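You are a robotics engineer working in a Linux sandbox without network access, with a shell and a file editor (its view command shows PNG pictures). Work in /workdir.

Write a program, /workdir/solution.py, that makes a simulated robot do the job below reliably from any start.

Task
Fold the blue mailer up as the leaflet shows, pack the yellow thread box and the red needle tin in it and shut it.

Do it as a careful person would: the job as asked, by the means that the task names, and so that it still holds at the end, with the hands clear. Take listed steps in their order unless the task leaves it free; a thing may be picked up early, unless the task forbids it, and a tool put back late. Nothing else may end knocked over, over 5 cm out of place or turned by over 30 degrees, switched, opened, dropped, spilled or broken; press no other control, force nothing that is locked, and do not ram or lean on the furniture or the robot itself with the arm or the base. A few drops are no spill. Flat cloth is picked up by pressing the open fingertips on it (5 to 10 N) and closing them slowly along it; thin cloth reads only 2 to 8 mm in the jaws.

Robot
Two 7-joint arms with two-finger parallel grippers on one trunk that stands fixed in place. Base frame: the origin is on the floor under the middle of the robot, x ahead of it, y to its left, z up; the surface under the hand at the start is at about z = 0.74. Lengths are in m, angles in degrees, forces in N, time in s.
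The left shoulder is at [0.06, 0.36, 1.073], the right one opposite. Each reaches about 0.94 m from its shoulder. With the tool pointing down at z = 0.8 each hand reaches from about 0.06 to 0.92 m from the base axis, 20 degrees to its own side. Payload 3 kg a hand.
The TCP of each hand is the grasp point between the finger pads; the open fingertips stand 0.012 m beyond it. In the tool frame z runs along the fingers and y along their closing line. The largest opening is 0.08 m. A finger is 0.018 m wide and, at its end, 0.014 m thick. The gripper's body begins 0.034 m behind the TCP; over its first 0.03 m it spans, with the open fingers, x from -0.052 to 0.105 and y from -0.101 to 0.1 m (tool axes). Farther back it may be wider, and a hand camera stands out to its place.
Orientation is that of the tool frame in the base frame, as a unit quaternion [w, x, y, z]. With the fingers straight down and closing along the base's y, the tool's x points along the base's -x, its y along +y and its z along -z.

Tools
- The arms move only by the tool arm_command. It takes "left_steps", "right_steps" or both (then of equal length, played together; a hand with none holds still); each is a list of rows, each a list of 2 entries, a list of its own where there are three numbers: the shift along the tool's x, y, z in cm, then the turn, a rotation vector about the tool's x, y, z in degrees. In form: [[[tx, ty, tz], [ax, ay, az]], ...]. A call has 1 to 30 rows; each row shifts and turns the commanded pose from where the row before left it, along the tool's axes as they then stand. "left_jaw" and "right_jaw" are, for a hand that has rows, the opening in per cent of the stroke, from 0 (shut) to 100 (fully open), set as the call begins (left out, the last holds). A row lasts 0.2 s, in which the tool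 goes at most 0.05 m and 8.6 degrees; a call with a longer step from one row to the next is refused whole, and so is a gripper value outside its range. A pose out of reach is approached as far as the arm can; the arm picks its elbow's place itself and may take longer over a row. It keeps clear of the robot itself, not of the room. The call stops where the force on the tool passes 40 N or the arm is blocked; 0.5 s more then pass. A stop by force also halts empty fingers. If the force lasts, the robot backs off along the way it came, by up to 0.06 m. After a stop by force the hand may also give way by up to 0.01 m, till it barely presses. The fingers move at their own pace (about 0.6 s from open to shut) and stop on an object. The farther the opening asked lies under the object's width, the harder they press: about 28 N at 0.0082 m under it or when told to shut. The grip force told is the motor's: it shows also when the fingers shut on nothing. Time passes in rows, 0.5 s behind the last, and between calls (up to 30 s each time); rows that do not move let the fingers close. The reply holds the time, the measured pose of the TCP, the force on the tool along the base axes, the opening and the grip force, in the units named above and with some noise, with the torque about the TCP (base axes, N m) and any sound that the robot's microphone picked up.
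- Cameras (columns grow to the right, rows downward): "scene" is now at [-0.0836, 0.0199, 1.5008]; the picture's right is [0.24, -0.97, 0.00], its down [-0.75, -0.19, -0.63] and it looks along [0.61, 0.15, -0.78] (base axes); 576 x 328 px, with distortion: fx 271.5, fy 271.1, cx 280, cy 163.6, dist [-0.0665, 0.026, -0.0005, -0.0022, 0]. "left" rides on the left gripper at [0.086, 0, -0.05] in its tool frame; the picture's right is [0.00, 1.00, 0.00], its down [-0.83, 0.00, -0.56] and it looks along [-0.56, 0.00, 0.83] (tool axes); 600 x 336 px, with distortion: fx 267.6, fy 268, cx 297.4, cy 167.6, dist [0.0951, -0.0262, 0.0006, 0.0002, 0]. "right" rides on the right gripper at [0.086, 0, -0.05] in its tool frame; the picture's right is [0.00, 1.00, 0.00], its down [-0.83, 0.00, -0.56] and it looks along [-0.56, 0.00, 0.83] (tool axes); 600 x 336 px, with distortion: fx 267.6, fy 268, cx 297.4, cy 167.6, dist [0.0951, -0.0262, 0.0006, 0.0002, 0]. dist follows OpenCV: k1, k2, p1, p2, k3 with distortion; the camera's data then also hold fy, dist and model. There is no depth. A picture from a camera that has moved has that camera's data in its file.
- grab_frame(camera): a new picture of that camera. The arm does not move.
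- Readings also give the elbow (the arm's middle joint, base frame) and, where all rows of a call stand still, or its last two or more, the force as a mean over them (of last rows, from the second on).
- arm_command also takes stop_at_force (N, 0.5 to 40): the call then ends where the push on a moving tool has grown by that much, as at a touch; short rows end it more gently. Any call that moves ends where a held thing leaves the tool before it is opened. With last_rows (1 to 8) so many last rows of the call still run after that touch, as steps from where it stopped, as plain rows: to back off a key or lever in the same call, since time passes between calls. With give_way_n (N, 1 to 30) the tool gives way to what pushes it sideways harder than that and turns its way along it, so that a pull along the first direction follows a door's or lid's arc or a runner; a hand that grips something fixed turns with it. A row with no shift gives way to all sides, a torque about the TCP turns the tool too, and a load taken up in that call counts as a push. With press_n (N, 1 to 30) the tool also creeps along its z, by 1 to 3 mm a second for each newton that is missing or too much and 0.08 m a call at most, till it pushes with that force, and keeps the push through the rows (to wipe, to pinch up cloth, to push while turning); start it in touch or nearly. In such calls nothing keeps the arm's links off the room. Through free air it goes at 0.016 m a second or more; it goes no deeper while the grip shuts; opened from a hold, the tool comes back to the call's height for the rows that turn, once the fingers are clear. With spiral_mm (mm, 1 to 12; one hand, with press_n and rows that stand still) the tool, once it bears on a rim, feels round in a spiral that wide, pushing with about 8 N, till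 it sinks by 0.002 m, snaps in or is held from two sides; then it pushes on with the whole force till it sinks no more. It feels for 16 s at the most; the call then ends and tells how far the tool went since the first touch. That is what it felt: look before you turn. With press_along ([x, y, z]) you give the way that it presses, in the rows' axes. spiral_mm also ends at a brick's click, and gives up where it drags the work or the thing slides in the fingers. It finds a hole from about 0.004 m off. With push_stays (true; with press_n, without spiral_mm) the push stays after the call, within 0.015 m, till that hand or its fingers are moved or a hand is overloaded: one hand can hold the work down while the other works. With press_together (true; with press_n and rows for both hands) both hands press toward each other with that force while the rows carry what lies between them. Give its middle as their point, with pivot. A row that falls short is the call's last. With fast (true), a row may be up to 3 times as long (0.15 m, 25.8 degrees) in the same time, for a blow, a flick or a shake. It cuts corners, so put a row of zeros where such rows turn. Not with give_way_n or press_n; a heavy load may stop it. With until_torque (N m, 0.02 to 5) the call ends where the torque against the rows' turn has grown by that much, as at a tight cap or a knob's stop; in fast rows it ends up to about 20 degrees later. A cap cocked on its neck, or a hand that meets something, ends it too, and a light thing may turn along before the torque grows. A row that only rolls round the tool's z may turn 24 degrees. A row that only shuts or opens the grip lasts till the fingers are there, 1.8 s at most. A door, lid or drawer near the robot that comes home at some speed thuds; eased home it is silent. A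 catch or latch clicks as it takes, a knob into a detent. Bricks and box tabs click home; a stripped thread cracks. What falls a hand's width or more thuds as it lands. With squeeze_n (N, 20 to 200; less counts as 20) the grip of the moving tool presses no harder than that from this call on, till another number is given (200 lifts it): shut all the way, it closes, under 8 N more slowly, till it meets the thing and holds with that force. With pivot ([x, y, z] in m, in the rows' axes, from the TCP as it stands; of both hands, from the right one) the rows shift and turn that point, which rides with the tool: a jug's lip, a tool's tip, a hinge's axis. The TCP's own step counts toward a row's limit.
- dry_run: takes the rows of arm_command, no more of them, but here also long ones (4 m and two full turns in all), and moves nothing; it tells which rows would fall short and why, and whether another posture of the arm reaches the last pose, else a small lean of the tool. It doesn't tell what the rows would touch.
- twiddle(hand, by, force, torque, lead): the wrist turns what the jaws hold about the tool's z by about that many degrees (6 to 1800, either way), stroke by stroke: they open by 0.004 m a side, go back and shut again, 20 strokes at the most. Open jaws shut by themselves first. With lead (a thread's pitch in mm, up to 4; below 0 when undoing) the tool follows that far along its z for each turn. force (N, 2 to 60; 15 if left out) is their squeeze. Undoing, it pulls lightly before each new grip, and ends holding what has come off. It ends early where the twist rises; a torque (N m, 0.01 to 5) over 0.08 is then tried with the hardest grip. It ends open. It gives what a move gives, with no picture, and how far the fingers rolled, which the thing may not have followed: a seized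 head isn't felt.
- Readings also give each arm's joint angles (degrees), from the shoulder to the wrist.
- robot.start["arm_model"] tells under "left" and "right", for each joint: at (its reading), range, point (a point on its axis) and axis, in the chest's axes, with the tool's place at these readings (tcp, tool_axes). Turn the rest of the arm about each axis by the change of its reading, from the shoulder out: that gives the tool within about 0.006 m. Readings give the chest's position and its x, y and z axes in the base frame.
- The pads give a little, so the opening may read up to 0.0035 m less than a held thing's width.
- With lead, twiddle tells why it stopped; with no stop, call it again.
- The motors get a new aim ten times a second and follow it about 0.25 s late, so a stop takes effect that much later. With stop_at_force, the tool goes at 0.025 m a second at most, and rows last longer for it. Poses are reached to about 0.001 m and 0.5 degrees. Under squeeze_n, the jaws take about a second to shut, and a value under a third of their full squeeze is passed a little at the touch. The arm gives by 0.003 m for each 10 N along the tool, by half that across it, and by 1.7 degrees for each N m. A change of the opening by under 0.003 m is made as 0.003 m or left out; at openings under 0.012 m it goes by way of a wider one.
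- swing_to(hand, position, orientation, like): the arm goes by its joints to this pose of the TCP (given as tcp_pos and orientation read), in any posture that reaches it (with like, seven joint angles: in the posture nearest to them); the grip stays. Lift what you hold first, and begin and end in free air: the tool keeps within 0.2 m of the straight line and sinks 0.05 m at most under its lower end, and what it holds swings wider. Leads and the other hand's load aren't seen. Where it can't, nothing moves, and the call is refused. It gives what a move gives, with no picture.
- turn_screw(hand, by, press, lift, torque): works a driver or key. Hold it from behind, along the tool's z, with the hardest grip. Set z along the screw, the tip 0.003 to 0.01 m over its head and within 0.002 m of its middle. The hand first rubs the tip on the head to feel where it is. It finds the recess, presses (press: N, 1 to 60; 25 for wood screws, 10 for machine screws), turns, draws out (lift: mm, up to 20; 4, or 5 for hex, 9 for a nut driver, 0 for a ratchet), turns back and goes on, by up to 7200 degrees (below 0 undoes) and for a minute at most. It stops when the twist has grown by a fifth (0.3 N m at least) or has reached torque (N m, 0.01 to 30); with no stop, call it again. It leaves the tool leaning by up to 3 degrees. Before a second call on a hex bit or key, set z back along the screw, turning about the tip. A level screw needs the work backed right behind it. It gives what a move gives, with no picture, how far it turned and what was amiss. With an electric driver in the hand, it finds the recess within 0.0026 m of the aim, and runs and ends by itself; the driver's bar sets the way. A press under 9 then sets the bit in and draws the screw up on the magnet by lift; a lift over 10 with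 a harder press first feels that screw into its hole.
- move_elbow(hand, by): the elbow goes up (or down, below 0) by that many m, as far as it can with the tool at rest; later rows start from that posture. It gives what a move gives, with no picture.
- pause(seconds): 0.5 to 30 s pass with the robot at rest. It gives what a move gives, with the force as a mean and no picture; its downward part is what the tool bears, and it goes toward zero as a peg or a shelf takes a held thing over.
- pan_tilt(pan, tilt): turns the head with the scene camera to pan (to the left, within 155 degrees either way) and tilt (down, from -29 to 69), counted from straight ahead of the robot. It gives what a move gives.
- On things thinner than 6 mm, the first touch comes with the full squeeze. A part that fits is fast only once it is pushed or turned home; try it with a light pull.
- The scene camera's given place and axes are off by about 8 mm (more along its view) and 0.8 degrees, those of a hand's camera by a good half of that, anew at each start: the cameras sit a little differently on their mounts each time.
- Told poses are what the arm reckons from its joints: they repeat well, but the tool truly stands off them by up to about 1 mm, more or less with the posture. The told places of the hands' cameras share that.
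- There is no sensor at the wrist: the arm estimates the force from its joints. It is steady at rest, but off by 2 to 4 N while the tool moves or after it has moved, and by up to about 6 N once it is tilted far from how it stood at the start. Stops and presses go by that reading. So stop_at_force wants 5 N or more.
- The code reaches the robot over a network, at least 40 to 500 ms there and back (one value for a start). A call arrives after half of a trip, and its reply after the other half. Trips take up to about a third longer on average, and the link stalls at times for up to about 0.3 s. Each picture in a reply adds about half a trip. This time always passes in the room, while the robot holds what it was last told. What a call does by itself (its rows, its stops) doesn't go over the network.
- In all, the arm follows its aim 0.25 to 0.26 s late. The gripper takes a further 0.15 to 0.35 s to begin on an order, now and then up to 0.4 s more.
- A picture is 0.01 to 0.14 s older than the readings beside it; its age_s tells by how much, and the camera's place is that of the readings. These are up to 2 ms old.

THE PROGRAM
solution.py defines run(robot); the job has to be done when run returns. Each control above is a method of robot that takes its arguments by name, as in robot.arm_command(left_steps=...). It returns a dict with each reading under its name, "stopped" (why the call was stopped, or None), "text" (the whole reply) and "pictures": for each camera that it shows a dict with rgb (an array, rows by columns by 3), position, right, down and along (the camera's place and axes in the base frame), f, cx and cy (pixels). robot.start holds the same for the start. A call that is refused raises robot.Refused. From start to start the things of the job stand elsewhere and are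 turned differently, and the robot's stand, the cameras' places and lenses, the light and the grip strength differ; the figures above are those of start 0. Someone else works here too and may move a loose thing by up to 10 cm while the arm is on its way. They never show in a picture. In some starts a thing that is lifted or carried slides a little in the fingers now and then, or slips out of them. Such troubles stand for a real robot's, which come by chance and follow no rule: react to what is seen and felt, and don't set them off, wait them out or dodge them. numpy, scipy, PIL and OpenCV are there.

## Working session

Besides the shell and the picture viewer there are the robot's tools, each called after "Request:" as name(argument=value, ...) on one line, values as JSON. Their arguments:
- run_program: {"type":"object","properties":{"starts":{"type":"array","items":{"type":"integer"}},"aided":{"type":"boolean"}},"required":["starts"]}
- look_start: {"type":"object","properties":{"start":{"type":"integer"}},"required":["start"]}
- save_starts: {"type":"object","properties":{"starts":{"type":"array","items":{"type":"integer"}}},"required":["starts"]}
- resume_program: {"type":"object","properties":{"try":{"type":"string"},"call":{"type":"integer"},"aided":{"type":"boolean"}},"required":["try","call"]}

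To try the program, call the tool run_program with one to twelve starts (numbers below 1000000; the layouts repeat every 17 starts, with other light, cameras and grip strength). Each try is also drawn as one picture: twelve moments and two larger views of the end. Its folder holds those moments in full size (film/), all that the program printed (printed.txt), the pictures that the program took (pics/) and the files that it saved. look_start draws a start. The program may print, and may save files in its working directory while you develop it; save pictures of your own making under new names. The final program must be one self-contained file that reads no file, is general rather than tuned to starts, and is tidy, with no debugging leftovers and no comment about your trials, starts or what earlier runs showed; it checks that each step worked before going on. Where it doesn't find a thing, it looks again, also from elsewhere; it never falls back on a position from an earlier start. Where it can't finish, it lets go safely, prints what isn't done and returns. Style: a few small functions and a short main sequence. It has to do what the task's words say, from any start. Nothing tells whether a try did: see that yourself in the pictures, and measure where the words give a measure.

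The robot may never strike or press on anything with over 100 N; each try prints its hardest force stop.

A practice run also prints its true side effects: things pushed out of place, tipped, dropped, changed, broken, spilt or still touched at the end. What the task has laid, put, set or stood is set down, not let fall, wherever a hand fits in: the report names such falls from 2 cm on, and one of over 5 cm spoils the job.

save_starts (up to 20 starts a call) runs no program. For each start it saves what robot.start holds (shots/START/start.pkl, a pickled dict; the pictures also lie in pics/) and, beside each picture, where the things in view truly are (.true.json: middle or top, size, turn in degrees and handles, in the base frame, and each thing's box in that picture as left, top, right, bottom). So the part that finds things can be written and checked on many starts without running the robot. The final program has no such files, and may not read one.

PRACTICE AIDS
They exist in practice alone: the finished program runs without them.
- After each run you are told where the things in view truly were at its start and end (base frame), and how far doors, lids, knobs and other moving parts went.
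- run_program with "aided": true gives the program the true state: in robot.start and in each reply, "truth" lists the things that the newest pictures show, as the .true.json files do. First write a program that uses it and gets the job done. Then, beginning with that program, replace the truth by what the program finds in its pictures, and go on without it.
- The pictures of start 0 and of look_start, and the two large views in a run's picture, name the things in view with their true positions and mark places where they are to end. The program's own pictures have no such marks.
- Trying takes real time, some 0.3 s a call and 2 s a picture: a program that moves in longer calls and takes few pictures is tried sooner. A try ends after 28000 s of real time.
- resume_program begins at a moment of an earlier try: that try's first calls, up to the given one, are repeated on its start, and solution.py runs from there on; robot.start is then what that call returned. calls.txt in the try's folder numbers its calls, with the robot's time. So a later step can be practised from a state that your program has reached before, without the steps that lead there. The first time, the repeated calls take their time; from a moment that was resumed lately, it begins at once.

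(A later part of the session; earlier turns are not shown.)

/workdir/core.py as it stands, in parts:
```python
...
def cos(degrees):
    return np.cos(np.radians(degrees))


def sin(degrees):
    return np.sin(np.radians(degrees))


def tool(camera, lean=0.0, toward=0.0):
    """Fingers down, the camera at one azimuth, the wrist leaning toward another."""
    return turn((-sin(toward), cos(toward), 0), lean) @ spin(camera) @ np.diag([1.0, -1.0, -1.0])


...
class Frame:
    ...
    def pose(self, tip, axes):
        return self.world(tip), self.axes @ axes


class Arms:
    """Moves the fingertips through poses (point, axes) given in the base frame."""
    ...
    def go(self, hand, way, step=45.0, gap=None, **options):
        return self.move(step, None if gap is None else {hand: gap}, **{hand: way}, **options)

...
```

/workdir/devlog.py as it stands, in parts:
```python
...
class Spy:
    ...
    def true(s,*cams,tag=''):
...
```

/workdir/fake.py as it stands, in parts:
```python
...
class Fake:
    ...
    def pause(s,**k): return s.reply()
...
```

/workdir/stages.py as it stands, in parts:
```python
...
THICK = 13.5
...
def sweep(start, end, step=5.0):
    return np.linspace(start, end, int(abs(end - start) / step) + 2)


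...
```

```bash
cd /workdir; cat devlog.py; cat stages.py
```

```text
# ---- dev logging
np.set_printoptions(precision=1,suppress=True,linewidth=220)
LOG=open('log.txt','w')
def log(*a): print(*a,file=LOG,flush=True)
SHORT={'front wall':'F','back wall':'B','lid':'Lid','tuck flap':'Tuck','left front ear':'fe-','right front ear':'fe+','left back ear':'be-','right back ear':'be+','left outer wall':'O-','left wall top':'T-','left inner wall':'I-','right outer wall':'O+','right wall top':'T+','right inner wall':'I+','left lid wing':'W-','right lid wing':'W+'}
class Spy:
    def __init__(s,robot):
        s.r=robot; s.start=robot.start; s.Refused=robot.Refused; s.n=0; s.frame=Frame(); s.verbose=True; s.angles={}
        if 'left_tcp_pos' not in s.start: s.start=robot.pause(seconds=0.5); s.n+=1
    def __getattr__(s,name):
        def call(**k):
            r=getattr(s.r,name)(**k); s.n+=1
            if name=='arm_command' and s.verbose:
                o=f'{s.n:3d} {r["time_s"]:4.0f}s'
                for h in HANDS:
                    if h+'_steps' in k or np.linalg.norm(r[h+'_wrist_force'])>6:
                        w,x,y,z=r[h+'_orientation']; A=Rotation.from_quat([x,y,z,w]).as_matrix()
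                        tip=s.frame.local(1000*np.array(r[h+'_tcp_pos'])+12*A[:,2])
                        f=np.array(r[h+'_wrist_force'])@s.frame.axes
                        o+=f" {h[0].upper()} {tip[0]:.1f},{tip[1]:.1f},{tip[2]:.1f} f{f[0]:.0f},{f[1]:.0f},{f[2]:.0f} g{r[h+'_finger_gap']*1000:.1f}"
                ex=[l for l in r['text'].split('\n') if l.split(':')[0] not in r and 'joints allow' not in l and l.strip()]
                ex+=[f'{a}={b}' for a,b in r.items() if 'sound' in a or 'hear' in a or 'micro' in a]
                log(o,*ex,('STOP '+r['stopped']) if r['stopped'] else '')
            return r
        return call
    def true(s,*cams,tag=''):
        for c in cams or ('scene',):
            r=s.grab_frame(camera=c)
            if 'pictures' in r: cv2.imwrite(f's{s.n:03d}_{c}.png',r['pictures'][c]['rgb'][...,::-1])
        T={t['name']:t for t in r.get('truth',[])}; s.things=T
        ang={SHORT[k[12:]]:t['now'] for k,t in T.items() if 'now' in t and k[12:] in SHORT}
        m=T.get('blue mailer'); f=None; pose=''
        if m:
            f=Frame(m['centre'][0]*1000,m['centre'][1]*1000,m['yaw']-90)
            pose=f"{s.frame.local(np.array(m['centre'])*1000)} dyaw {(f.yaw-s.frame.yaw+180)%360-180:.0f} tilt {m['tilt']}"
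        log(f'{s.n:3d} TRUE {tag}',pose,' '.join(f'{k}={ang[k]:.0f}' for k in SHORT.values() if k in ang and abs(ang[k])>1.5))
        return f

SIDE = {"right": 1, "left": -1}      # the side of the mailer that each hand works on, its front toward the robot
OTHER = {"right": "left", "left": "right"}
OVER = 118.0
THICK = 13.5


def stage(arms, name, box=None, angles=None, skip=()):
    r = arms.robot
    log('==', name)
    if box is not None:
        r.frame = box
    if hasattr(r.r, 'set_box'):
        r.r.stage = name
        if angles is not None:
            r.r.set_box(box, angles, skip)
        else:
            r.r.box = None


def sweep(start, end, step=5.0):
    return np.linspace(start, end, int(abs(end - start) / step) + 2)


def travel(arms, height, jaws=None, **goals):
    """Straight up to a height, across, and down to the goal."""
    ways = {}
    for hand, (tip, axes) in goals.items():
        top = max(height + TABLE, tip[2])
        ways[hand] = [arms.at_height(hand, max(height, arms.aim[hand][0][2] - TABLE)), (np.r_[tip[:2], top], axes), (tip, axes)]
    return arms.move(jaws=jaws, **ways)


def press(arms, hand, box, u, v, axes, depth=9.0, height=120):
    travel(arms, height, {hand: 80}, **{hand: box.pose((u, v, 20), axes)})
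    arms.go(hand, [box.pose((u, v, 6 - depth), axes)], step=7)


def slide_blank(arms, box, goal):
    axes = tool(200)
    travel(arms, 200, {"right": 80}, right=box.pose((0, 0, 20), axes))
    arms.go("right", [box.pose((0, 0, 0), axes)], step=6)
    arms.go("right", [goal.pose((0, 0, 0), axes)], step=6)
    arms.go("right", [goal.pose((0, 0, 20), axes)], step=10)


def raise_front(arms, box):
    axes, v = tool(270), -45
    travel(arms, 120, {"right": 0}, right=box.pose((146, v, 20), axes))
    press(arms, "left", box, -25, 55, tool(135, 22, 135), height=200)
    arms.go("right", [box.pose((146, v, 0), axes), box.pose((135, v, 0), axes)], step=5)
    way = []
    for a in sweep(0, OVER):
        r = np.interp(a, (0, 65, 90), (60, 60, 50))
        way.append(box.pose((61.5 + r * cos(a) + THICK + 1.5 * sin(a), v, r * sin(a) - np.interp(a, (0, 65, 90), (0, 2, 0))), axes))
    arms.go("right", way, step=7)
    arms.go("right", way[-2:-9:-1] + [box.pose((100, v, 60), axes), box.pose((100, v, 100), axes)], step=15)


def raise_back(arms, box):
    axes, v = tool(270), 30
    press(arms, "left", box, 0, 205, tool(90, 18, 90), height=110)
    travel(arms, 120, {"right": 0}, right=box.pose((-322, v, 20), axes))
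    arms.go("right", [box.pose((-322, v, 0), axes), box.pose((-312, v, 0), axes)], step=5)
    way = []
    for a in sweep(0, OVER + 15, 2.5):
        r = np.interp(a, (0, 10, 25, 70, 90), (237, 235.5, 233, 232, 222))
        way.append(box.pose((-61.5 - r * cos(a) - THICK - 1.5 * sin(a), v, r * sin(a)), axes))
    arms.go("right", way[:5], step=8); arms.robot.true()
    arms.go("right", way[5:14], step=14); arms.robot.true()
    arms.go("right", way[14:36], step=14); arms.robot.true()
    arms.go("right", way[36:], step=14); arms.robot.true()
    arms.go("right", way[-3:-24:-3] + [box.pose((-120, v, 230), axes)], step=35)


def turn_round(arms, box, away, goal):
    """Takes the mailer by its upright tuck flap and slides it round, its front toward the robot."""
    axes, tip = tool(270), (-61.5, 0, 215)
    travel(arms, 270, {"right": 80}, right=box.pose(tip, axes))
    arms.grip("right", 0)
    way = [Frame(away.x, away.y, yaw).pose(tip, axes) for yaw in sweep(box.yaw, goal.yaw, 7)]
    arms.go("right", way + [goal.pose(tip, axes)], step=15)
    arms.grip("right", 80)
    arms.go("right", [arms.at_height("right", 270)])


def leaning(side, camera, forward, outward):
    return tool(side * camera, np.hypot(forward, outward), np.degrees(np.arctan2(side * outward, forward)))


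def hold_front(arms, hand, box):
    side = SIDE[hand]
    axes = leaning(side, 90, 0, 22)
    travel(arms, 130, {hand: 50}, **{hand: box.pose((75, side * 85, 100), axes)})
    arms.go(hand, [box.pose((61.5, side * 72, 75), axes), box.pose((61.5, side * 65, 38), axes)], step=15)
    return arms.grip(hand, 0)


def let_go(arms, hand, box):
    side = SIDE[hand]
    arms.grip(hand, 40)
    axes = leaning(side, 90, 0, 22)
    arms.go(hand, [box.pose((61.5, side * 75, 80), axes), box.pose((70, side * 200, 130), axes)], step=30)


def ear_pose(box, side, end, angle, axes):
    """Where the shut fingers stand behind the ear of the front (1) or back (-1) wall at this angle."""
    along, normal = np.array([-end * sin(angle), side * cos(angle), 0]), np.array([end * cos(angle), side * sin(angle), 0])
    half = 8 * abs(normal @ axes[:, 0]) + THICK * abs(normal @ axes[:, 1])
    return box.pose(np.array([end * 61.5, side * 95, 36]) + 44 * along + (1.5 + half) * normal, axes)


def fold_front_ear(arms, hand, box):
    side = SIDE[hand]
    axes = leaning(side, 0, 15, 0)
    way = [ear_pose(box, side, 1, a, axes) for a in sweep(-20, OVER, 10)]
    travel(arms, 130, {hand: 0}, **{hand: way[0]})
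    arms.go(hand, way, step=10)
    arms.robot.true()
    arms.go(hand, way[-2:-6:-1], step=15)
    arms.go(hand, [arms.at_height(hand, 85)])


def fold_back_ear(arms, hand, box):
    side = SIDE[hand]
    way = [ear_pose(box, side, -1, a, leaning(side, np.interp(a, (0, 50, 100), (140, 85, 0)), np.interp(a, (40, 95), (0, 20)),
                                              np.interp(a, (50, 100), (28, 0)))) for a in sweep(-20, OVER, 5)]
    axes = leaning(side, 140, 0, 28)
    arms.go(hand, [box.pose((0, side * 220, 85), leaning(side, 0, 15, 0)), box.pose((-40, side * 220, 85), axes), box.pose((-95, side * 180, 45), axes), way[0]])
    arms.go(hand, way, step=10)
    arms.robot.true()
    arms.go(hand, [box.pose((-8, side * 118, 38), leaning(side, 0, 20, 0))], step=15)
    arms.go(hand, [arms.at_height(hand, 85)])


def raise_side(arms, hand, box):
    side = SIDE[hand]
    axes = leaning(side, 0, 0, 0)
    travel(arms, 85, {hand: 0}, **{hand: box.pose((0, side * 253, 20), axes)})
    arms.go(hand, [box.pose((0, side * 253, 0), axes), box.pose((0, side * 241, 0), axes)], step=5)
    way = []
    for a in sweep(0, 90, 3):
        r = np.interp(a, (0, 10, 25, 70, 88), (129.3, 128.5, 127, 126, 114))
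        way.append(box.pose((np.interp(a, (30, 80), (0, 5)), side * (98.2 + r * cos(a) + THICK + 1.5 * sin(a)), r * sin(a)),
                            leaning(side, 0, np.interp(a, (40, 85), (0, 18)), 0)))
    arms.go(hand, way[:8], step=8); arms.robot.true()
    arms.go(hand, way[8:], step=9); arms.robot.true()


def roll_side(arms, hand, box):
    side, gap = SIDE[hand], 48
    axes = leaning(side, 0, 18, 0)
    arms.go(hand, [box.pose((5, side * (99.7 + THICK + gap / 2), 116), axes)], step=15)
    arms.grip(hand, gap)
    way = []
    for b in sweep(0, 140, 8):
        r = 46 if b <= 90 else 46 - THICK
        v = 98.2 - 6.7 * sin(b / 2) - r * sin(b) + 1.5 * cos(b) + gap / 2 + (THICK if b <= 90 else 0)
        way.append(box.pose((5, side * v, 64.6 + 6.7 * cos(b / 2) + r * cos(b) + 1.5 * sin(b) + 2), axes))
    arms.go(hand, way[:12], step=8); arms.robot.true()
    arms.go(hand, way[12:], step=8); arms.robot.true()
    arms.go(hand, [box.pose((5, side * 95, 35), axes)], step=4, gap=30); arms.robot.true()
    arms.grip(hand, 0); arms.robot.true()
    arms.grip(hand, 40); arms.robot.true()
    arms.go(hand, [arms.at_height(hand, 100)]); arms.robot.true(hand, 'scene')


def run(robot):
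    robot = Spy(robot)
    arms = Arms(robot)
    fake = hasattr(robot.r, 'set_box')
    def look(guess):
        if fake: return guess
        f = robot.true(tag='look')
        return f or guess
    if fake:
        m = robot.r.T['blue mailer']
    else:
        m = [t for t in (robot.start.get('truth') or robot.grab_frame(camera='scene')['truth']) if t['name'] == 'blue mailer'][0]
    box = Frame(m['centre'][0] * 1000, m['centre'][1] * 1000, m['yaw'] - 90)
    first = box
    goal = Frame(min(max(box.x, 620), 660), box.y + 5, -5)
    stage(arms, 'slide', box)
    travel(arms, 320, left=((620, 300, 1060), tool(135)))
    slide_blank(arms, box, goal)
    box = look(goal)
    stage(arms, 'front', box)
    raise_front(arms, box)
    box = look(box)
    A = {'front': 90}
    stage(arms, 'back', box, A, ('base', 'back', 'lid', 'tuck'))
    raise_back(arms, box)
    arms.go('left', [arms.at_height('left', 60), box.pose((40, 400, 220), tool(90, 18, 90))], step=30)
    box = look(box)
    stage(arms, 'turn', box)
    goal = Frame(max(box.x, first.x - 20), first.y + 5, -180)
    turn_round(arms, box, Frame(box.x, first.y - 55), goal)
    box = look(goal)
    A['back'] = 90
    stage(arms, 'to hold', box, A)
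    arms.go('right', [box.pose((40, 200, 270), leaning(1, 0, 15, 0))])
    for hand in ('right', 'left'):
        side = SIDE[hand]
        stage(arms, 'hold ' + hand, box, A)
        hold_front(arms, OTHER[hand], box)
        box = look(box)
        stage(arms, 'fe ' + hand, box, A, [('front ear', side)])
        fold_front_ear(arms, hand, box)
        A['front ear', side] = 90
        stage(arms, 'be ' + hand, box, A, [('back ear', side)])
        fold_back_ear(arms, hand, box)
        A['back ear', side] = 90
        if hand == 'right':
            let_go(arms, 'left', box)
    for hand in ('left', 'right'):
        side = SIDE[hand]
        if hand == 'right':
            stage(arms, 'hold2', box, A)
            let_go(arms, 'right', box)
            hold_front(arms, 'left', box)
        box = look(box)
        stage(arms, 'side ' + hand, box, A)
        raise_side(arms, hand, box)
        A['outer', side] = A['top', side] = A['inner', side] = 90
        stage(arms, 'roll ' + hand, box, A)
        roll_side(arms, hand, box)
    let_go(arms, 'left', box)
    look(box)
```

```bash
cd /workdir; cat model.py; cat fake.py; cat check.py; cat dev.py; cat sheet.py
```

```text
"""Offline kinematic stand-in for the robot: IK, joint limits, clearances (dev only)."""
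import numpy as np, pickle
from scipy.spatial.transform import Rotation as Rot
from scipy.spatial import cKDTree
def dh(a,d,al,th):
    ca,sa,ct,st=np.cos(al),np.sin(al),np.cos(th),np.sin(th)
    return np.array([[ct,-st,0,a],[st*ca,ct*ca,-sa,-d*sa],[st*sa,ct*sa,ca,d*ca],[0,0,0,1]])
P=np.pi/2
DH=[(0,.333,0),(0,0,-P),(0,.316,P),(.0825,0,P),(-.0825,.384,-P),(0,0,P),(.088,0,P)]
LO=np.array([-164,-99,-164,6,-164,-33,-209.]);HI=np.array([164,99,164,174,164,179,119.])
def sgn(h): s=1 if h=='right' else -1; return np.array([s,1,s,-1,s,-1,s])
def frames(h,j):
    q=np.radians(np.array(j)*sgn(h)+[0,0,0,0,0,180,0])
    T=np.eye(4);T[:3,3]=[.06,.36 if h=='left' else -.36,.74];out=[]
    for (a,d,al),t in zip(DH,q): T=T@dh(a,d,al,t); out.append(T)
    out.append(T@dh(0,.207,0,np.pi)); return out
def ik(h,j,p,R,it=30):
    j=np.array(j,float)
    for _ in range(it):
        F=frames(h,j);T=F[-1]
        e=np.r_[p-T[:3,3],0.3*Rot.from_matrix(R@T[:3,:3].T).as_rotvec()]
        if np.linalg.norm(e)<2e-4: break
        J=np.array([np.r_[np.cross(f[:3,2],T[:3,3]-f[:3,3]),0.3*f[:3,2]]*s for f,s in zip(F[:7],sgn(h))]).T
        for k in range(2):
            dq=np.degrees(J.T@np.linalg.solve(J@J.T+1e-4*np.eye(6),e))
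            bad=((j+dq>HI)|(j+dq<[-164,-99,-164,27,-164,-33,-209]))
            if not bad.any(): break
            J[:,bad]=0
        dq*=min(1,10/max(1e-9,abs(dq).max()))
        j=np.clip(j+dq,LO,HI)
    return j,np.linalg.norm(e)
def line(a,b,r,n): return [(*(np.array(a)+(np.array(b)-a)*t),r) for t in np.linspace(0,1,n)]
LINKS={1:line([0,0,-.06],[0,0,.06],.065,3)+line([0,0,0],[0,-.2,0],.06,5),
 2:line([0,0,-.2],[0,0,-.06],.06,4)+line([.0825,0,0],[.0825,.06,0],.055,2),
 3:line([0,0,0],[0,0,.06],.055,2)+line([-.0825,.06,0],[-.0825,.12,0],.06,2),
 4:line([0,0,-.26],[0,0.02,-.2],.057,3)+line([0,.06,-.19],[0,.09,-.06],.035,6)+line([0,.05,0],[0,.08,0],.05,2),
 5:line([0,0,0],[0,0,.01],.05,1)+line([.088,-.01,0],[.088,.04,0],.047,3)+[(.044,0,0,.045)],
 6:line([0,0,.045],[0,0,.07],.044,2)}
def box(lo,hi,r):
    ax=[np.linspace(a+r,b-r,max(1,int(np.ceil((b-a-2*r)/(1.2*r)))+1)) for a,b in zip(lo,hi)]
    G=np.stack(np.meshgrid(*ax),-1).reshape(-1,3); return np.c_[G,np.full(len(G),r)]
BODY=np.vstack([box([-21,-101,-112],[21,101,-34],8),box([-52,-17,-83],[-20,17,-48],5),box([-20,-90,-150],[20,90,-110],15),
   [(93,0,-66,20)],line([25,0,-92],[80,0,-70],8,6)])/1000
def fingers(g):
    o=[]
    for s in (1,-1):
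        for lo,hi in (([-9,0,-6],[9,14,12]),([-9,6,-16],[9,20,-6]),([-10,12,-34],[10,26,-16])):
            b=box(lo,hi,3); b[:,1]=s*(b[:,1]+g*500); o.append(b)
    return np.vstack(o)/1000
def spheres(h,j,g):
    F=frames(h,j);parts={}
    tf=lambda T,S:np.c_[np.array(S)[:,:3]@T[:3,:3].T+T[:3,3],np.array(S)[:,3]]
    parts['arm']=np.vstack([tf(F[k],S) for k,S in LINKS.items()]);parts['body']=tf(F[7],BODY);parts['fing']=tf(F[7],fingers(g))
    return parts
def gap(A,B):
    d=np.linalg.norm(A[:,None,:3]-B[None,:,:3],axis=2)-A[:,3:]-B[:,3]; return d.min()
def leaflet_pts(c,yaw):
    t,y=np.meshgrid(np.linspace(0,1,30),np.linspace(-.21,.21,43))
    Q=np.stack([.096-.129*t,y,.265*t],-1).reshape(-1,3)
    return Q@Rot.from_euler('z',yaw-90,degrees=True).as_matrix().T+[c[0],c[1],.74]
def cloud_gap(tree,S): return (tree.query(S[:,:3])[0]-S[:,3]).min()
if __name__=='__main__':
    d=pickle.load(open('shots/0/start.pkl','rb'))
    for h in ('left','right'):
        T=frames(h,d[h+'_joint angles'])[-1]; print(T.round(3),d[h+'_tcp_pos'])
    print(frames('left',[10.9, 16.6, 13.0, 112.2, 69.3, 50.5, -114.1])[-1].round(3))
"""Runs a program on the kinematic stand-in and reports clearances per stage."""
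import numpy as np, sys, cv2
from scipy.spatial.transform import Rotation as Rot
from scipy.spatial import cKDTree
import model as M, dev, core
_pts={}
def panel_pts(name):
    if name not in _pts:
        poly=np.array(core.PANELS[name][3],np.float32); lo,hi=poly.min(0),poly.max(0)
        G=[(u,v) for u in np.linspace(lo[0],hi[0],int((hi[0]-lo[0])/5)+2) for v in np.linspace(lo[1],hi[1],int((hi[1]-lo[1])/5)+2) if cv2.pointPolygonTest(poly,(float(u),float(v)),True)>-.5]
        _pts[name]=np.c_[G,np.full(len(G),1.5)]
    return _pts[name]
def box_cloud(frame,angles,skip=()):
    pl=core.placed_panels(angles)
    return np.vstack([frame.world(panel_pts(n)@pl[n][0].T+pl[n][1]) for n in core.PANELS if n not in skip])/1000
LEAF={1:([.37,.18],90),9:([.34,.18],90)}
class Fake:
    class Refused(Exception): pass
    def __init__(s,n):
        s.start=dev.start(n); s.T=dev.truth(n); s.j={h:np.array(s.start[h+'_joint angles']) for h in core.HANDS}
        s.cmd={h:(M.frames(h,s.j[h])[-1][:3,3],M.frames(h,s.j[h])[-1][:3,:3]) for h in core.HANDS}
        s.g={h:.08 for h in core.HANDS}; L=s.T.get('mailer leaflet'); s.L=(L['centre'],L['yaw']) if L else LEAF[n]
        s.leaf=cKDTree(M.leaflet_pts(*s.L)); s.res={}; s.stage='start'; s.t=0; s.box=None; s.sph={h:M.spheres(h,s.j[h],.08) for h in core.HANDS}
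    def note(s,k,v):
        d=s.res.setdefault(s.stage,{}); d[k]=min(d.get(k,1e9),v)
    def set_box(s,frame,angles,skip=()): s.box=cKDTree(box_cloud(frame,angles,skip))
    def arm_command(s,**k):
        hs=[h for h in core.HANDS if h+'_steps' in k]; N=len(k[hs[0]+'_steps']); assert N<=30
        for h in hs:
            if h+'_jaw' in k: s.g[h]=k[h+'_jaw']*.0008; assert 0<=k[h+'_jaw']<=100
        for i in range(N):
            for h in hs:
                t,a=k[h+'_steps'][i]; assert np.linalg.norm(t)<=5 and np.linalg.norm(a)<=8.6,(t,a)
                p,R=s.cmd[h]; s.cmd[h]=(p+R@np.array(t)/100,R@Rot.from_rotvec(np.radians(a)).as_matrix())
                s.j[h],e=M.ik(h,s.j[h],*s.cmd[h]); S=s.sph[h]=M.spheres(h,s.j[h],s.g[h]); H=h[0].upper()
                s.note(H+'err',-e*1000); s.note(H+'lim',np.minimum(s.j[h]-M.LO,M.HI-s.j[h]).min()); s.note(H+'j4',s.j[h][3])
                big=np.vstack([S['arm'],S['body']])
                s.note(H+'leaf',1000*M.cloud_gap(s.leaf,np.vstack([big,S['fing']]))); s.note(H+'tab',1000*((big[:,2]-big[:,3]).min()-.74))
                if s.box: s.note(H+'box',1000*M.cloud_gap(s.box,big))
            s.note('hands',1000*M.gap(*[np.vstack([s.sph[h]['arm'],s.sph[h]['body'],s.sph[h]['fing'][::6]]) for h in core.HANDS]))
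        s.t+=N*.2+.8; return s.reply()
    def reply(s):
        r={'stopped':None,'text':'','time_s':s.t}
        for h in core.HANDS:
            p,R=s.cmd[h]; q=Rot.from_matrix(R).as_quat()
            r.update({h+'_tcp_pos':list(p),h+'_orientation':[q[3],*q[:3]],h+'_wrist_force':[0,0,0],h+'_finger_gap':s.g[h],h+'_joint angles':list(s.j[h])})
        return r
    def pause(s,**k): return s.reply()
    def pan_tilt(s,**k): return s.reply()
    def grab_frame(s,**k): return {}
LIMS={'err':-1,'lim':10,'j4':42,'leaf':35,'tab':12,'box':10,'hands':25}
def summary(results,all=False):
    stages=list(dict.fromkeys(st for r in results.values() for st in r))
    for st in stages:
        o=[]
        for k in dict.fromkeys(k for r in results.values() for k in r.get(st,{})):
            v,n=min((r[st][k],n) for n,r in results.items() if k in r.get(st,{}))
            if all or v<LIMS[k if k=='hands' else k[1:]]: o.append(f'{k}={v:.0f}(s{n})')
        print(f'{st:14s}',*o)
import sys,runpy,os,fake
from multiprocessing import Pool
def one(n):
    f=fake.Fake(n); runpy.run_path('solution.py')['run'](f); return n,f.res,f.t
if __name__=='__main__':
    S=[int(a) for a in sys.argv[1:] if a.isdigit()] or [0,4,5,7,10,12,13]
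    with Pool(2) as p: R=p.map(one,S)
    fake.summary({n:r for n,r,t in R},'all' in sys.argv); print('time',R[0][2])
import numpy as np, cv2, pickle, json
from scipy.spatial.transform import Rotation as Rot
def rot(ax,deg): return Rot.from_euler(ax,deg,degrees=True).as_matrix()
def project(pic,P):
    P=np.asarray(P,float)-pic['position']
    z=P@pic['along']; x=P@pic['right']/z; y=P@pic['down']/z
    k1,k2,p1,p2,k3=pic['dist']; r=x*x+y*y; g=1+k1*r+k2*r*r+k3*r**3
    return np.stack([pic['f']*(x*g+2*p1*x*y+p2*(r+2*x*x))+pic['cx'],pic['fy']*(y*g+p1*(r+2*y*y)+2*p2*x*y)+pic['cy']],-1)
def loadpic(base):
    p=json.load(open(base+'.json')); p={k:(np.array(v) if isinstance(v,list) else v) for k,v in p.items()}
    p['rgb']=cv2.imread(base+'.png')[...,::-1].copy(); return p
def ortho(pic,O,U,V,ur,vr,res):
    u,v=np.meshgrid(np.arange(*ur,res),np.arange(*vr,res))
    P=O+u[...,None]*U+v[...,None]*V
    q=project(pic,P).astype(np.float32)
    return cv2.remap(pic['rgb'][...,::-1].copy(),q[...,0],q[...,1],cv2.INTER_CUBIC)
def grid(im,ur,vr,res,step=0.01):
    im=im.copy()
    for a in np.arange(np.ceil(ur[0]/step)*step,ur[1],step):
        for b in np.arange(np.ceil(vr[0]/step)*step,vr[1],step):
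            x,y=int(round((a-ur[0])/res)),int(round((b-vr[0])/res))
            big=abs(round(a/step))%5==0 and abs(round(b/step))%5==0
            cv2.circle(im,(x,y),2 if big else 1,(0,0,255) if big else (0,255,255),-1)
            if big: cv2.putText(im,f'{a*1000:.0f},{b*1000:.0f}',(x+3,y-3),0,0.4,(255,255,255))
    return im
import glob
def truth(s):
    seen={}
    for f in sorted(glob.glob(f'shots/{s}/pics/*.true.json')):
        for t in json.load(open(f))['things']: seen[t['name']]=t
    return seen
def start(s): return pickle.load(open(f'shots/{s}/start.pkl','rb'))
def ray(pic,px):
    K=np.array([[pic['f'],0,pic['cx']],[0,pic['fy'],pic['cy']],[0,0,1]])
    n=cv2.undistortPoints(np.array(px,float).reshape(-1,1,2),K,np.array(pic['dist'],float)).reshape(-1,2)
    return n[:,:1]*pic['right']+n[:,1:]*pic['down']+pic['along']
def onz(pic,px,z):
    d=ray(pic,px); return pic['position']+d*((z-pic['position'][2])/d[:,2:])
import sys,glob,cv2,numpy as np,os
def last(): return sorted(glob.glob('/workdir/runs/*'))[-1]
if __name__=='__main__':
    d=sorted(glob.glob(f'/workdir/runs/{sys.argv[1]}*'))[0] if sys.argv[1]!='-' else last()
    cols=int(sys.argv[2]); sc=float(sys.argv[3]); fs=[]
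    for pat in sys.argv[4:]: fs+=sorted(glob.glob(f'{d}/{pat}'))
    ims=[]
    for f in fs:
        im=cv2.resize(cv2.imread(f),(int(600*sc),int(336*sc)),interpolation=cv2.INTER_CUBIC if sc>1 else cv2.INTER_AREA)
        cv2.putText(im,os.path.basename(f)[:-4],(4,16),0,0.55,(0,0,255),2); ims.append(im)
    while len(ims)%cols: ims.append(np.zeros_like(ims[0]))
    cv2.imwrite('/workdir/pics/a.png',np.vstack([np.hstack(ims[i:i+cols]) for i in range(0,len(ims),cols)]))
```

```bash
cd /workdir; cat core.py devlog.py stages.py > solution.py; OMP_NUM_THREADS=1 python3 check.py 8
```

```text
slide         
front          hands=12(s8)
back          
turn           Rlim=7(s8)
to hold       
hold right    
fe right      
be right       Rbox=-5(s8)
hold left     
fe left       
be left        Lbox=-4(s8)
side left     
roll left      Lbox=9(s8)
hold2          Lbox=9(s8)
side right    
roll right     Rbox=9(s8) Lbox=9(s8)
time 230.39999999999986
```

Request:
run_program(starts=[8], aided=true)

```text
start 8: the program crashed; ended at 0 s after 0 calls; force stops 0; side effects: none; picture: runs/009_start8/film.png
truly, at the start (base frame, m): blue mailer middle [0.589, -0.159, 0.741], turned 85.0 degrees; yellow thread box middle [0.545, 0.286, 0.754], turned 113.0 degrees; blue mailer inside top [0.585, -0.159, 0.743], turned 85.0 degrees; red needle tin middle [0.626, 0.325, 0.753], turned 120.0 degrees; mailer leaflet middle [0.328, 0.241, 0.873], turned 93.0 degrees; blue mailer front wall middle [0.681, -0.166, 0.741], turned to 0.0 degrees (shut 90.0, open 0.0); blue mailer back wall middle [0.496, -0.152, 0.741], turned to -0.0 degrees (shut 90.0, open 0.0); blue mailer left outer wall middle [0.578, -0.289, 0.741], turned to 0.0 degrees (shut 90.0,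 open 0.0); blue mailer left front ear middle [0.67, -0.288, 0.741], turned to -0.0 degrees (shut 90.0, open 0.0); blue mailer right outer wall middle [0.599, -0.029, 0.741], turned to 0.0 degrees (shut 90.0, open 0.0); blue mailer left wall top middle [0.576, -0.323, 0.741], turned to 0.0 degrees (shut 90.0, open 0.0); blue mailer left back ear middle [0.488, -0.274, 0.741], turned to 0.0 degrees (shut 90.0, open 0.0); posting tray middle [0.586, 0.305, 0.746], turned 116.0 degrees; blue mailer right front ear middle [0.69, -0.044, 0.741], turned to -0.0 degrees (shut 90.0, open 0.0); blue mailer right back ear middle [0.507, -0.03, 0.741], turned to 0.0 degrees (shut 90.0, open 0.0); blue mailer right wall top middle [0.602, 0.005, 0.741], turned to 0.0 degrees (shut 90.0, open 0.0)
truly, at the end (base frame, m): blue mailer middle [0.589, -0.159, 0.741], turned 85.0 degrees; yellow thread box middle [0.545, 0.286, 0.754], turned 113.0 degrees; blue mailer inside top [0.585, -0.159, 0.743], turned 85.0 degrees; red needle tin middle [0.626, 0.325, 0.753], turned 120.0 degrees; mailer leaflet middle [0.328, 0.241, 0.873], turned 93.0 degrees; blue mailer front wall middle [0.681, -0.166, 0.741], turned to 0.0 degrees (shut 90.0, open 0.0); blue mailer back wall middle [0.496, -0.152, 0.741], turned to -0.0 degrees (shut 90.0, open 0.0); blue mailer left outer wall middle [0.578, -0.289, 0.741], turned to 0.0 degrees (shut 90.0, open 0.0); blue mailer left front ear middle [0.67, -0.288, 0.741], turned to -0.0 degrees (shut 90.0, open 0.0); blue mailer right outer wall middle [0.599, -0.029, 0.741], turned to 0.0 degrees (shut 90.0, open 0.0); blue mailer left wall top middle [0.576, -0.323, 0.741], turned to 0.0 degrees (shut 90.0, open 0.0); blue mailer left back ear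 middle [0.488, -0.274, 0.741], turned to 0.0 degrees (shut 90.0, open 0.0); posting tray middle [0.586, 0.305, 0.746], turned 116.0 degrees; blue mailer right front ear middle [0.69, -0.044, 0.741], turned to -0.0 degrees (shut 90.0, open 0.0); blue mailer right back ear middle [0.507, -0.03, 0.741], turned to 0.0 degrees (shut 90.0, open 0.0); blue mailer right wall top middle [0.602, 0.005, 0.741], turned to 0.0 degrees (shut 90.0, open 0.0)
truly, parts that move: blue mailer front wall turns from 90 (shut) to 0 (open) degrees: 0 at the start, 0 to 0 on the way, 0 at the end; blue mailer back wall turns from 90 (shut) to 0 (open) degrees: -0 at the start, -0 to -0 on the way, -0 at the end; blue mailer left outer wall turns from 90 (shut) to 0 (open) degrees: 0 at the start, 0 to 0 on the way, 0 at the end; blue mailer left front ear turns from 90 (shut) to 0 (open) degrees: -0 at the start, -0 to -0 on the way, -0 at the end; blue mailer right outer wall turns from 90 (shut) to 0 (open) degrees: 0 at the start, 0 to 0 on the way, 0 at the end; blue mailer left wall top turns from 90 (shut) to 0 (open) degrees: 0 at the start, 0 to 0 on the way, 0 at the end; blue mailer left back ear turns from 90 (shut) to 0 (open) degrees: 0 at the start, 0 to 0 on the way, 0 at the end; blue mailer right front ear turns from 90 (shut) to 0 (open) degrees: -0 at the start, -0 to -0 on the way, -0 at the end
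Traceback (most recent call last):
  File "solution.py", line 387, in run
    m = robot.r.T['blue mailer']
        ~~~~~~~~~^^^^^^^^^^^^^^^
TypeError: 'function' object is not subscriptable
```

```bash
cd /workdir; sed -i "s/hasattr(r.r, 'set_box')/type(r.r).__name__ == 'Fake'/; s/hasattr(robot.r, 'set_box')/type(robot.r).__name__ == 'Fake'/" stages.py; cat core.py devlog.py stages.py > solution.py; grep -n "Fake" solution.py
```

```text
223:    if type(r.r).__name__ == 'Fake':
381:    fake = type(robot.r).__name__ == 'Fake'
```

Request:
run_program(starts=[8], aided=true)

```text
start 8: the program ran to its end; ended at 247 s after 129 calls; force stops 3, the hardest at 44 N; side effects: none; picture: runs/010_start8/film.png
truly, at the start (base frame, m): blue mailer middle [0.589, -0.159, 0.741], turned 85.0 degrees; yellow thread box middle [0.545, 0.286, 0.754], turned 113.0 degrees; blue mailer inside top [0.585, -0.159, 0.743], turned 85.0 degrees; red needle tin middle [0.626, 0.325, 0.753], turned 120.0 degrees; mailer leaflet middle [0.328, 0.241, 0.873], turned 93.0 degrees; blue mailer front wall middle [0.681, -0.166, 0.741], turned to 0.0 degrees (shut 90.0, open 0.0); blue mailer back wall middle [0.496, -0.152, 0.741], turned to -0.0 degrees (shut 90.0, open 0.0); blue mailer left outer wall middle [0.578, -0.289, 0.741], turned to 0.0 degrees (shut 90.0, open 0.0); blue mailer left front ear middle [0.67, -0.288, 0.741], turned to -0.0 degrees (shut 90.0, open 0.0); blue mailer right outer wall middle [0.599, -0.029, 0.741], turned to 0.0 degrees (shut 90.0, open 0.0); blue mailer left wall top middle [0.576, -0.323, 0.741], turned to 0.0 degrees (shut 90.0, open 0.0); blue mailer left back ear middle [0.488, -0.274, 0.741], turned to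 0.0 degrees (shut 90.0, open 0.0); posting tray middle [0.586, 0.305, 0.746], turned 116.0 degrees; blue mailer right front ear middle [0.69, -0.044, 0.741], turned to -0.0 degrees (shut 90.0, open 0.0); blue mailer right back ear middle [0.507, -0.03, 0.741], turned to 0.0 degrees (shut 90.0, open 0.0); blue mailer right wall top middle [0.602, 0.005, 0.741], turned to 0.0 degrees (shut 90.0, open 0.0)
truly, at the end (base frame, m): blue mailer middle [0.503, -0.217, 0.742], turned 98.0 degrees; yellow thread box middle [0.545, 0.286, 0.754], turned 113.0 degrees; blue mailer inside top [0.5, -0.217, 0.744], turned 98.0 degrees; red needle tin middle [0.626, 0.325, 0.753], turned 120.0 degrees; blue mailer right outer wall middle [0.486, -0.088, 0.742], turned to 0.6 degrees (shut 90.0, open 0.0); blue mailer right front ear middle [0.568, -0.084, 0.765], turned to -1.5 degrees (shut 90.0, open 0.0); blue mailer right wall top middle [0.481, -0.054, 0.743], turned to 0.2 degrees (shut 90.0, open 0.0); blue mailer front wall middle [0.585, -0.206, 0.766], turned to 48.5 degrees (shut 90.0, open 0.0); blue mailer right inner wall middle [0.476, -0.02, 0.743], turned to 0.1 degrees (shut 90.0, open 0.0); blue mailer right back ear middle [0.396, -0.108, 0.742], turned to 1.2 degrees (shut 90.0, open 0.0); blue mailer back wall middle [0.411, -0.23, 0.742], turned to 0.5 degrees (shut 90.0, open 0.0); blue mailer right lid wing middle [0.305, -0.133, 0.746], turned to -0.0 degrees (shut 90.0, open 0.0); blue mailer lid middle [0.321, -0.242, 0.746], turned to 4.3 degrees (shut 90.0, open 0.0); blue mailer left front ear middle [0.601, -0.327, 0.765], turned to -0.0 degrees (shut 90.0, open 0.0); blue mailer left outer wall middle [0.521, -0.346, 0.742], turned to 0.0 degrees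 (shut 90.0, open 0.0); blue mailer left back ear middle [0.429, -0.351, 0.742], turned to 0.3 degrees (shut 90.0, open 0.0)
truly, parts that move: blue mailer front wall turns from 90 (shut) to 0 (open) degrees: 0 at the start, 0 to 114.5 on the way, 48.5 at the end; blue mailer back wall turns from 90 (shut) to 0 (open) degrees: -0 at the start, -0.1 to 14.8 on the way, 0.5 at the end; blue mailer left outer wall turns from 90 (shut) to 0 (open) degrees: 0 at the start, 0 to 0.2 on the way, 0 at the end; blue mailer left front ear turns from 90 (shut) to 0 (open) degrees: -0 at the start, -0 to -0 on the way, -0 at the end; blue mailer right outer wall turns from 90 (shut) to 0 (open) degrees: 0 at the start, -0.5 to 1.3 on the way, 0.6 at the end; blue mailer left wall top turns from 90 (shut) to 0 (open) degrees: 0 at the start, -0.1 to 0 on the way, -0 at the end; blue mailer left back ear turns from 90 (shut) to 0 (open) degrees: 0 at the start, 0 to 0.3 on the way, 0.3 at the end; blue mailer right front ear turns from 90 (shut) to 0 (open) degrees: -0 at the start, -5.7 to -0 on the way, -1.5 at the end
```

```bash
cd /workdir; head -70 runs/010_start8/log.txt; ls runs/010_start8
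```

```text
== slide
  1    2s L -9.3,460.5,319.8 f-1,0,1 g80.0 
  2    5s R 0.0,0.9,19.9 f-0,0,-1 g80.0 
  3    6s R 0.1,0.5,3.8 f1,1,-1 g80.0 STOP stopped in row 4 (right hand): the force on the tool passed its limit at 40 N (the readings are from after the stop); the commanded pose is now the measured one
  4    8s R 16.5,4.6,3.7 f1,1,-1 g80.0 STOP stopped in row 5 (right hand): the force on the tool passed its limit at 40 N (the readings are from after the stop); the commanded pose is now the measured one
  5    9s R 31.4,8.0,19.3 f1,1,-1 g80.0 
  6 TRUE look [3.9 1.3 2. ] dyaw 0 tilt 0 
== front
  7   14s R 146.5,-44.5,20.2 f1,0,1 g0.0 
  8   17s L -23.3,54.6,21.8 f-1,-1,0 g80.0 
  9   19s L -22.7,54.4,6.2 f-5,3,17 g80.0 
 10   21s L -23.0,54.2,6.2 f-6,3,17 g80.0 R 137.4,-46.3,0.9 f9,-0,-1 g0.0 
 11   27s L -23.1,53.9,6.2 f-6,2,16 g80.0 R 54.6,-44.6,47.1 f5,2,5 g0.0 
 12   30s L -22.9,53.9,6.2 f-5,2,16 g80.0 R 99.8,-45.3,100.1 f1,0,-1 g0.0 
 13 TRUE look [ 0.1 -1.   1. ] dyaw 0 tilt 0 F=57
== back
 14   33s L 1.4,204.5,20.4 f-1,2,1 g80.0 
 15   35s L 1.8,205.4,5.5 f-5,3,19 g79.6 
 16   38s L 1.9,205.4,5.5 f-5,2,21 g79.6 R -322.8,30.0,18.5 f1,0,0 g0.0 
 17   40s L 1.9,205.4,5.5 f-5,3,19 g79.6 R -314.4,29.5,0.6 f-8,-3,10 g0.0 
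 18   43s L 3.0,205.2,5.7 f-2,3,19 g79.6 R -309.0,29.0,38.4 f-5,0,-1 g0.0 
 19 TRUE  [2.  0.2 2. ] dyaw 0 tilt 0 F=57 B=5 Lid=6
 20   46s L 3.9,205.8,5.8 f0,2,18 g79.6 R -274.9,30.5,123.1 f-2,0,-1 g0.0 
 21 TRUE  [3.  0.3 4. ] dyaw 0 tilt 1 F=57 B=15 Lid=20
 22   51s L 3.8,205.8,5.7 f-1,2,19 g79.6 R -92.1,29.3,222.8 f-1,0,-1 g0.0 
 23 TRUE  [3.  0.3 2. ] dyaw 0 tilt 0 F=57 Lid=4
 24   56s L 3.8,205.8,5.7 f-1,2,19 g79.6 R 74.0,30.4,162.5 f-0,1,-0 g0.0 
 25 TRUE  [3.  0.3 2. ] dyaw 0 tilt 0 F=57
 26   58s L 3.8,205.8,5.7 f0,2,18 g79.6 R -121.4,29.9,229.6 f1,1,0 g0.0 
 27   61s L 40.2,400.0,220.1 f-2,-1,2 g80.0 
 28 TRUE look [2.  0.2 2. ] dyaw 0 tilt 0 F=57 Lid=4
== turn
 29   63s R -63.0,0.8,215.2 f0,-0,2 g80.0 
 30   66s R -63.1,0.5,214.9 f0,-0,2 g0.0 
 31   72s R 64.8,-48.2,215.3 f1,2,-0 g0.0 
 32   74s R 59.3,10.6,215.1 f-1,-0,-2 g0.0 
 33   76s R 59.4,10.6,215.2 f-1,0,-2 g79.6 
 34   78s R 58.8,10.7,270.0 f1,1,-1 g79.6 
 35 TRUE look [0. 0. 2.] dyaw 0 tilt 0 F=57
== to hold
 36   84s R 42.1,169.2,270.4 f0,1,1 g79.6 
 37   86s R 39.0,200.7,270.5 f1,-0,1 g79.6 
== hold right
 38   89s L 46.0,313.2,203.7 f-3,9,3 g49.9 R 41.1,196.3,268.7 f3,-7,-1 g79.6 
 39   90s L 46.9,312.6,202.6 f-4,9,6 g49.9 R 41.2,196.1,268.2 f3,-8,-3 g79.6 
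 40   92s L 47.1,312.5,202.7 f-4,8,5 g0.0 R 41.0,196.5,268.4 f3,-7,-2 g79.6 
 41 TRUE look [0. 0. 2.] dyaw 0 tilt 0 F=57 Lid=4
== fe right
 42   96s R 87.9,132.5,36.6 f1,1,1 g0.0 
 43   99s R 14.5,89.9,36.2 f1,1,0 g0.0 
 44 TRUE  [-72.2 -58.5   2. ] dyaw 9 tilt 0 F=34 fe+=-3
 45  101s R 20.1,119.7,35.8 f2,-1,-1 g0.0 
 46  102s R 20.6,119.9,84.5 f0,2,-1 g0.0 
== be right
 47  104s L 51.2,319.4,201.0 f14,14,-2 g0.0 R -6.3,220.9,84.8 f-14,-14,2 g0.0 
 48  106s R -2.0,227.6,76.0 f2,-0,-1 g0.1 STOP stopped in row 5 (right hand): the force on the tool passed its limit at 44 N (the readings are from after the stop) (hand on the other arm); the commanded pose is now the measured one
 49  107s R -20.1,209.7,71.3 f-0,1,-1 g0.0 
 50  108s R -20.0,209.7,71.0 f-0,1,-1 g0.0 
 51  110s R -19.2,209.6,71.1 f1,-1,-1 g0.0 
 52  111s R -19.4,209.7,71.1 f1,-1,-1 g0.0 
 53 TRUE  [-68.7 -52.2   1. ] dyaw 12 tilt 0 F=44
 54  112s R -19.4,209.8,71.1 f1,-1,-1 g0.0 
 55  113s R -19.4,209.8,71.1 f1,-1,-1 g0.0 
 56  115s L 56.2,321.9,199.4 f-1,-2,2 g40.0 
 57  117s L -6.8,413.6,318.9 f2,-2,-0 g40.0 
== hold left
 58  124s R -4.4,163.8,136.0 f0,1,-2 g49.9 
 59  126s R -3.2,159.9,143.2 f2,1,-2 g49.9 STOP stopped in row 6 (right hand): the arm was blocked (forearm on something outside); the commanded pose is now the measured one
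 60  129s R 61.1,62.4,36.4 f1,1,2 g49.9 
 61  131s R 60.6,62.2,35.9 f1,1,2 g0.0 
calls.txt
film
film.png
log.txt
pics
printed.txt
s006_scene.png
s013_scene.png
s019_scene.png
s021_scene.png
s023_scene.png
s025_scene.png
s028_scene.png
s035_scene.png
s041_scene.png
s044_scene.png
s053_scene.png
s062_scene.png
s066_scene.png
s074_scene.png
s077_scene.png
s081_scene.png
s083_scene.png
s087_scene.png
s089_scene.png
s091_scene.png
s093_scene.png
s095_scene.png
s097_left.png
s098_scene.png
s104_scene.png
s109_scene.png
s111_scene.png
s115_scene.png
s117_scene.png
s119_scene.png
s121_scene.png
s123_scene.png
s125_right.png
s126_scene.png
s129_scene.png
solution.py
```

View /workdir/runs/010_start8/film.png

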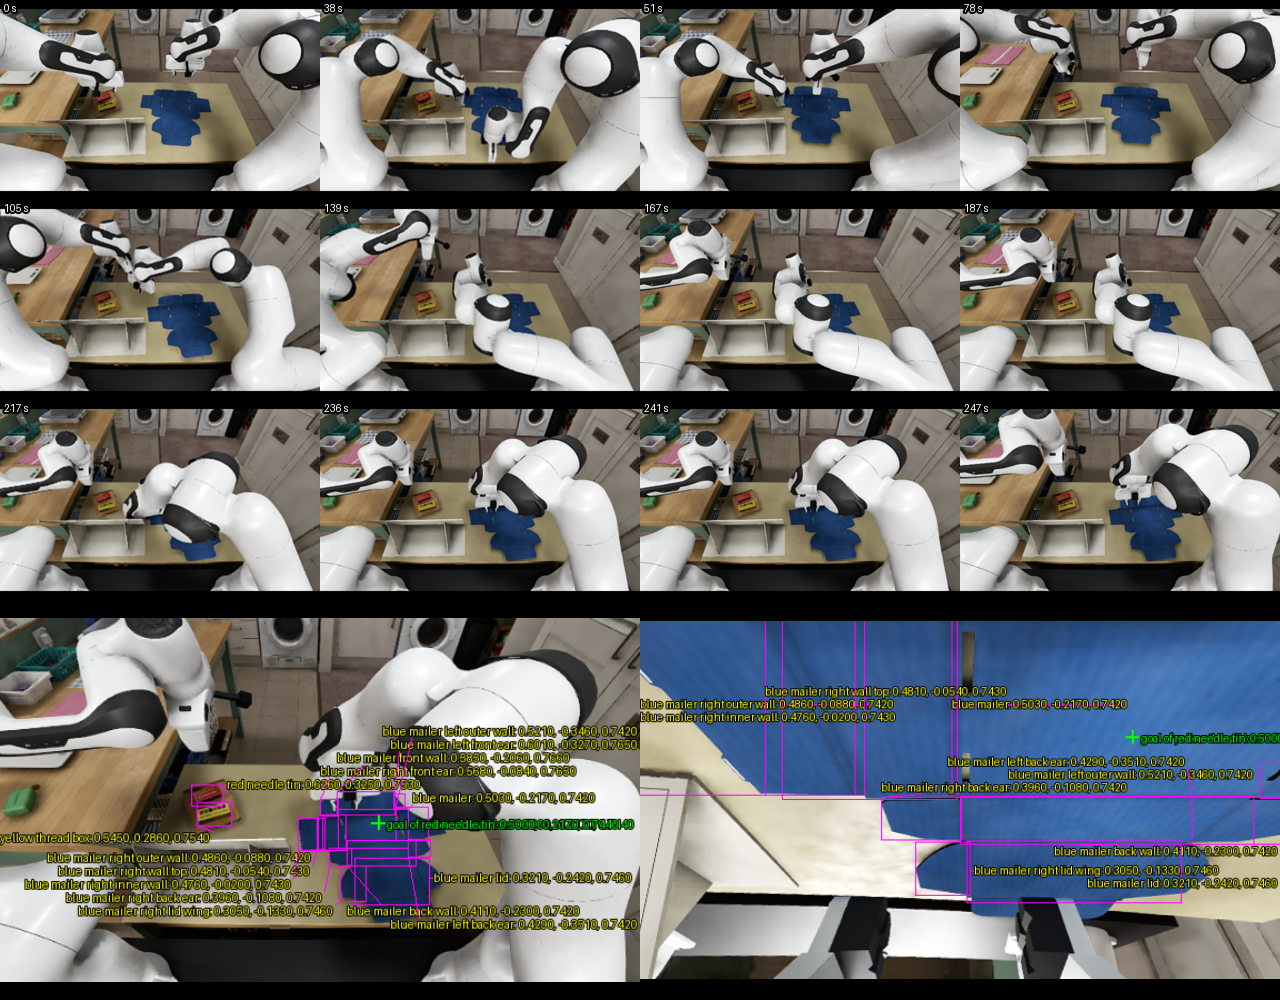

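```bash
cd /workdir; head -16 runs/010_start8/calls.txt | cut -c1-150; cat > exp.py <<'EOF'

def run(robot):
    robot = Spy(robot); arms = Arms(robot)
    box = robot.true('scene', tag='begin'); robot.frame = box
    axes, v = tool(270), -45
    def at(a, r=50): return box.pose((61.5 + r * cos(a) + THICK + 1.5 * sin(a), v, r * sin(a)), axes)
    def off(a):
        arms.go('right', [at(b) for b in sweep(a, 50)], step=15); robot.true(tag='off')
    off(118)
    robot.pause(seconds=5); robot.true(tag='5s later')
    for hold in (0, 2, 8, 20):
        arms.go('right', [at(b) for b in sweep(50, 118)], step=10); robot.true(tag='pushed')
        if hold: robot.pause(seconds=hold); robot.true(tag=f'held {hold}')
        off(118)
    for a in (130, 145):
        arms.go('right', [at(b) for b in sweep(50, a)], step=10); robot.true(tag='pushed')
        off(a)
EOF
cat core.py devlog.py stages.py exp.py > solution.py
```

```text
1 2.4 s arm_command
2 4.8 s arm_command
3 6.4 s arm_command
4 8.2 s arm_command
5 9.4 s arm_command
6 9.5 s grab_frame
7 13.5 s arm_command
8 17.3 s arm_command
9 18.8 s arm_command
10 21.0 s arm_command
11 26.6 s arm_command
12 29.7 s arm_command
13 29.8 s grab_frame
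14 33.2 s arm_command
15 34.6 s arm_command
16 38.3 s arm_command
```

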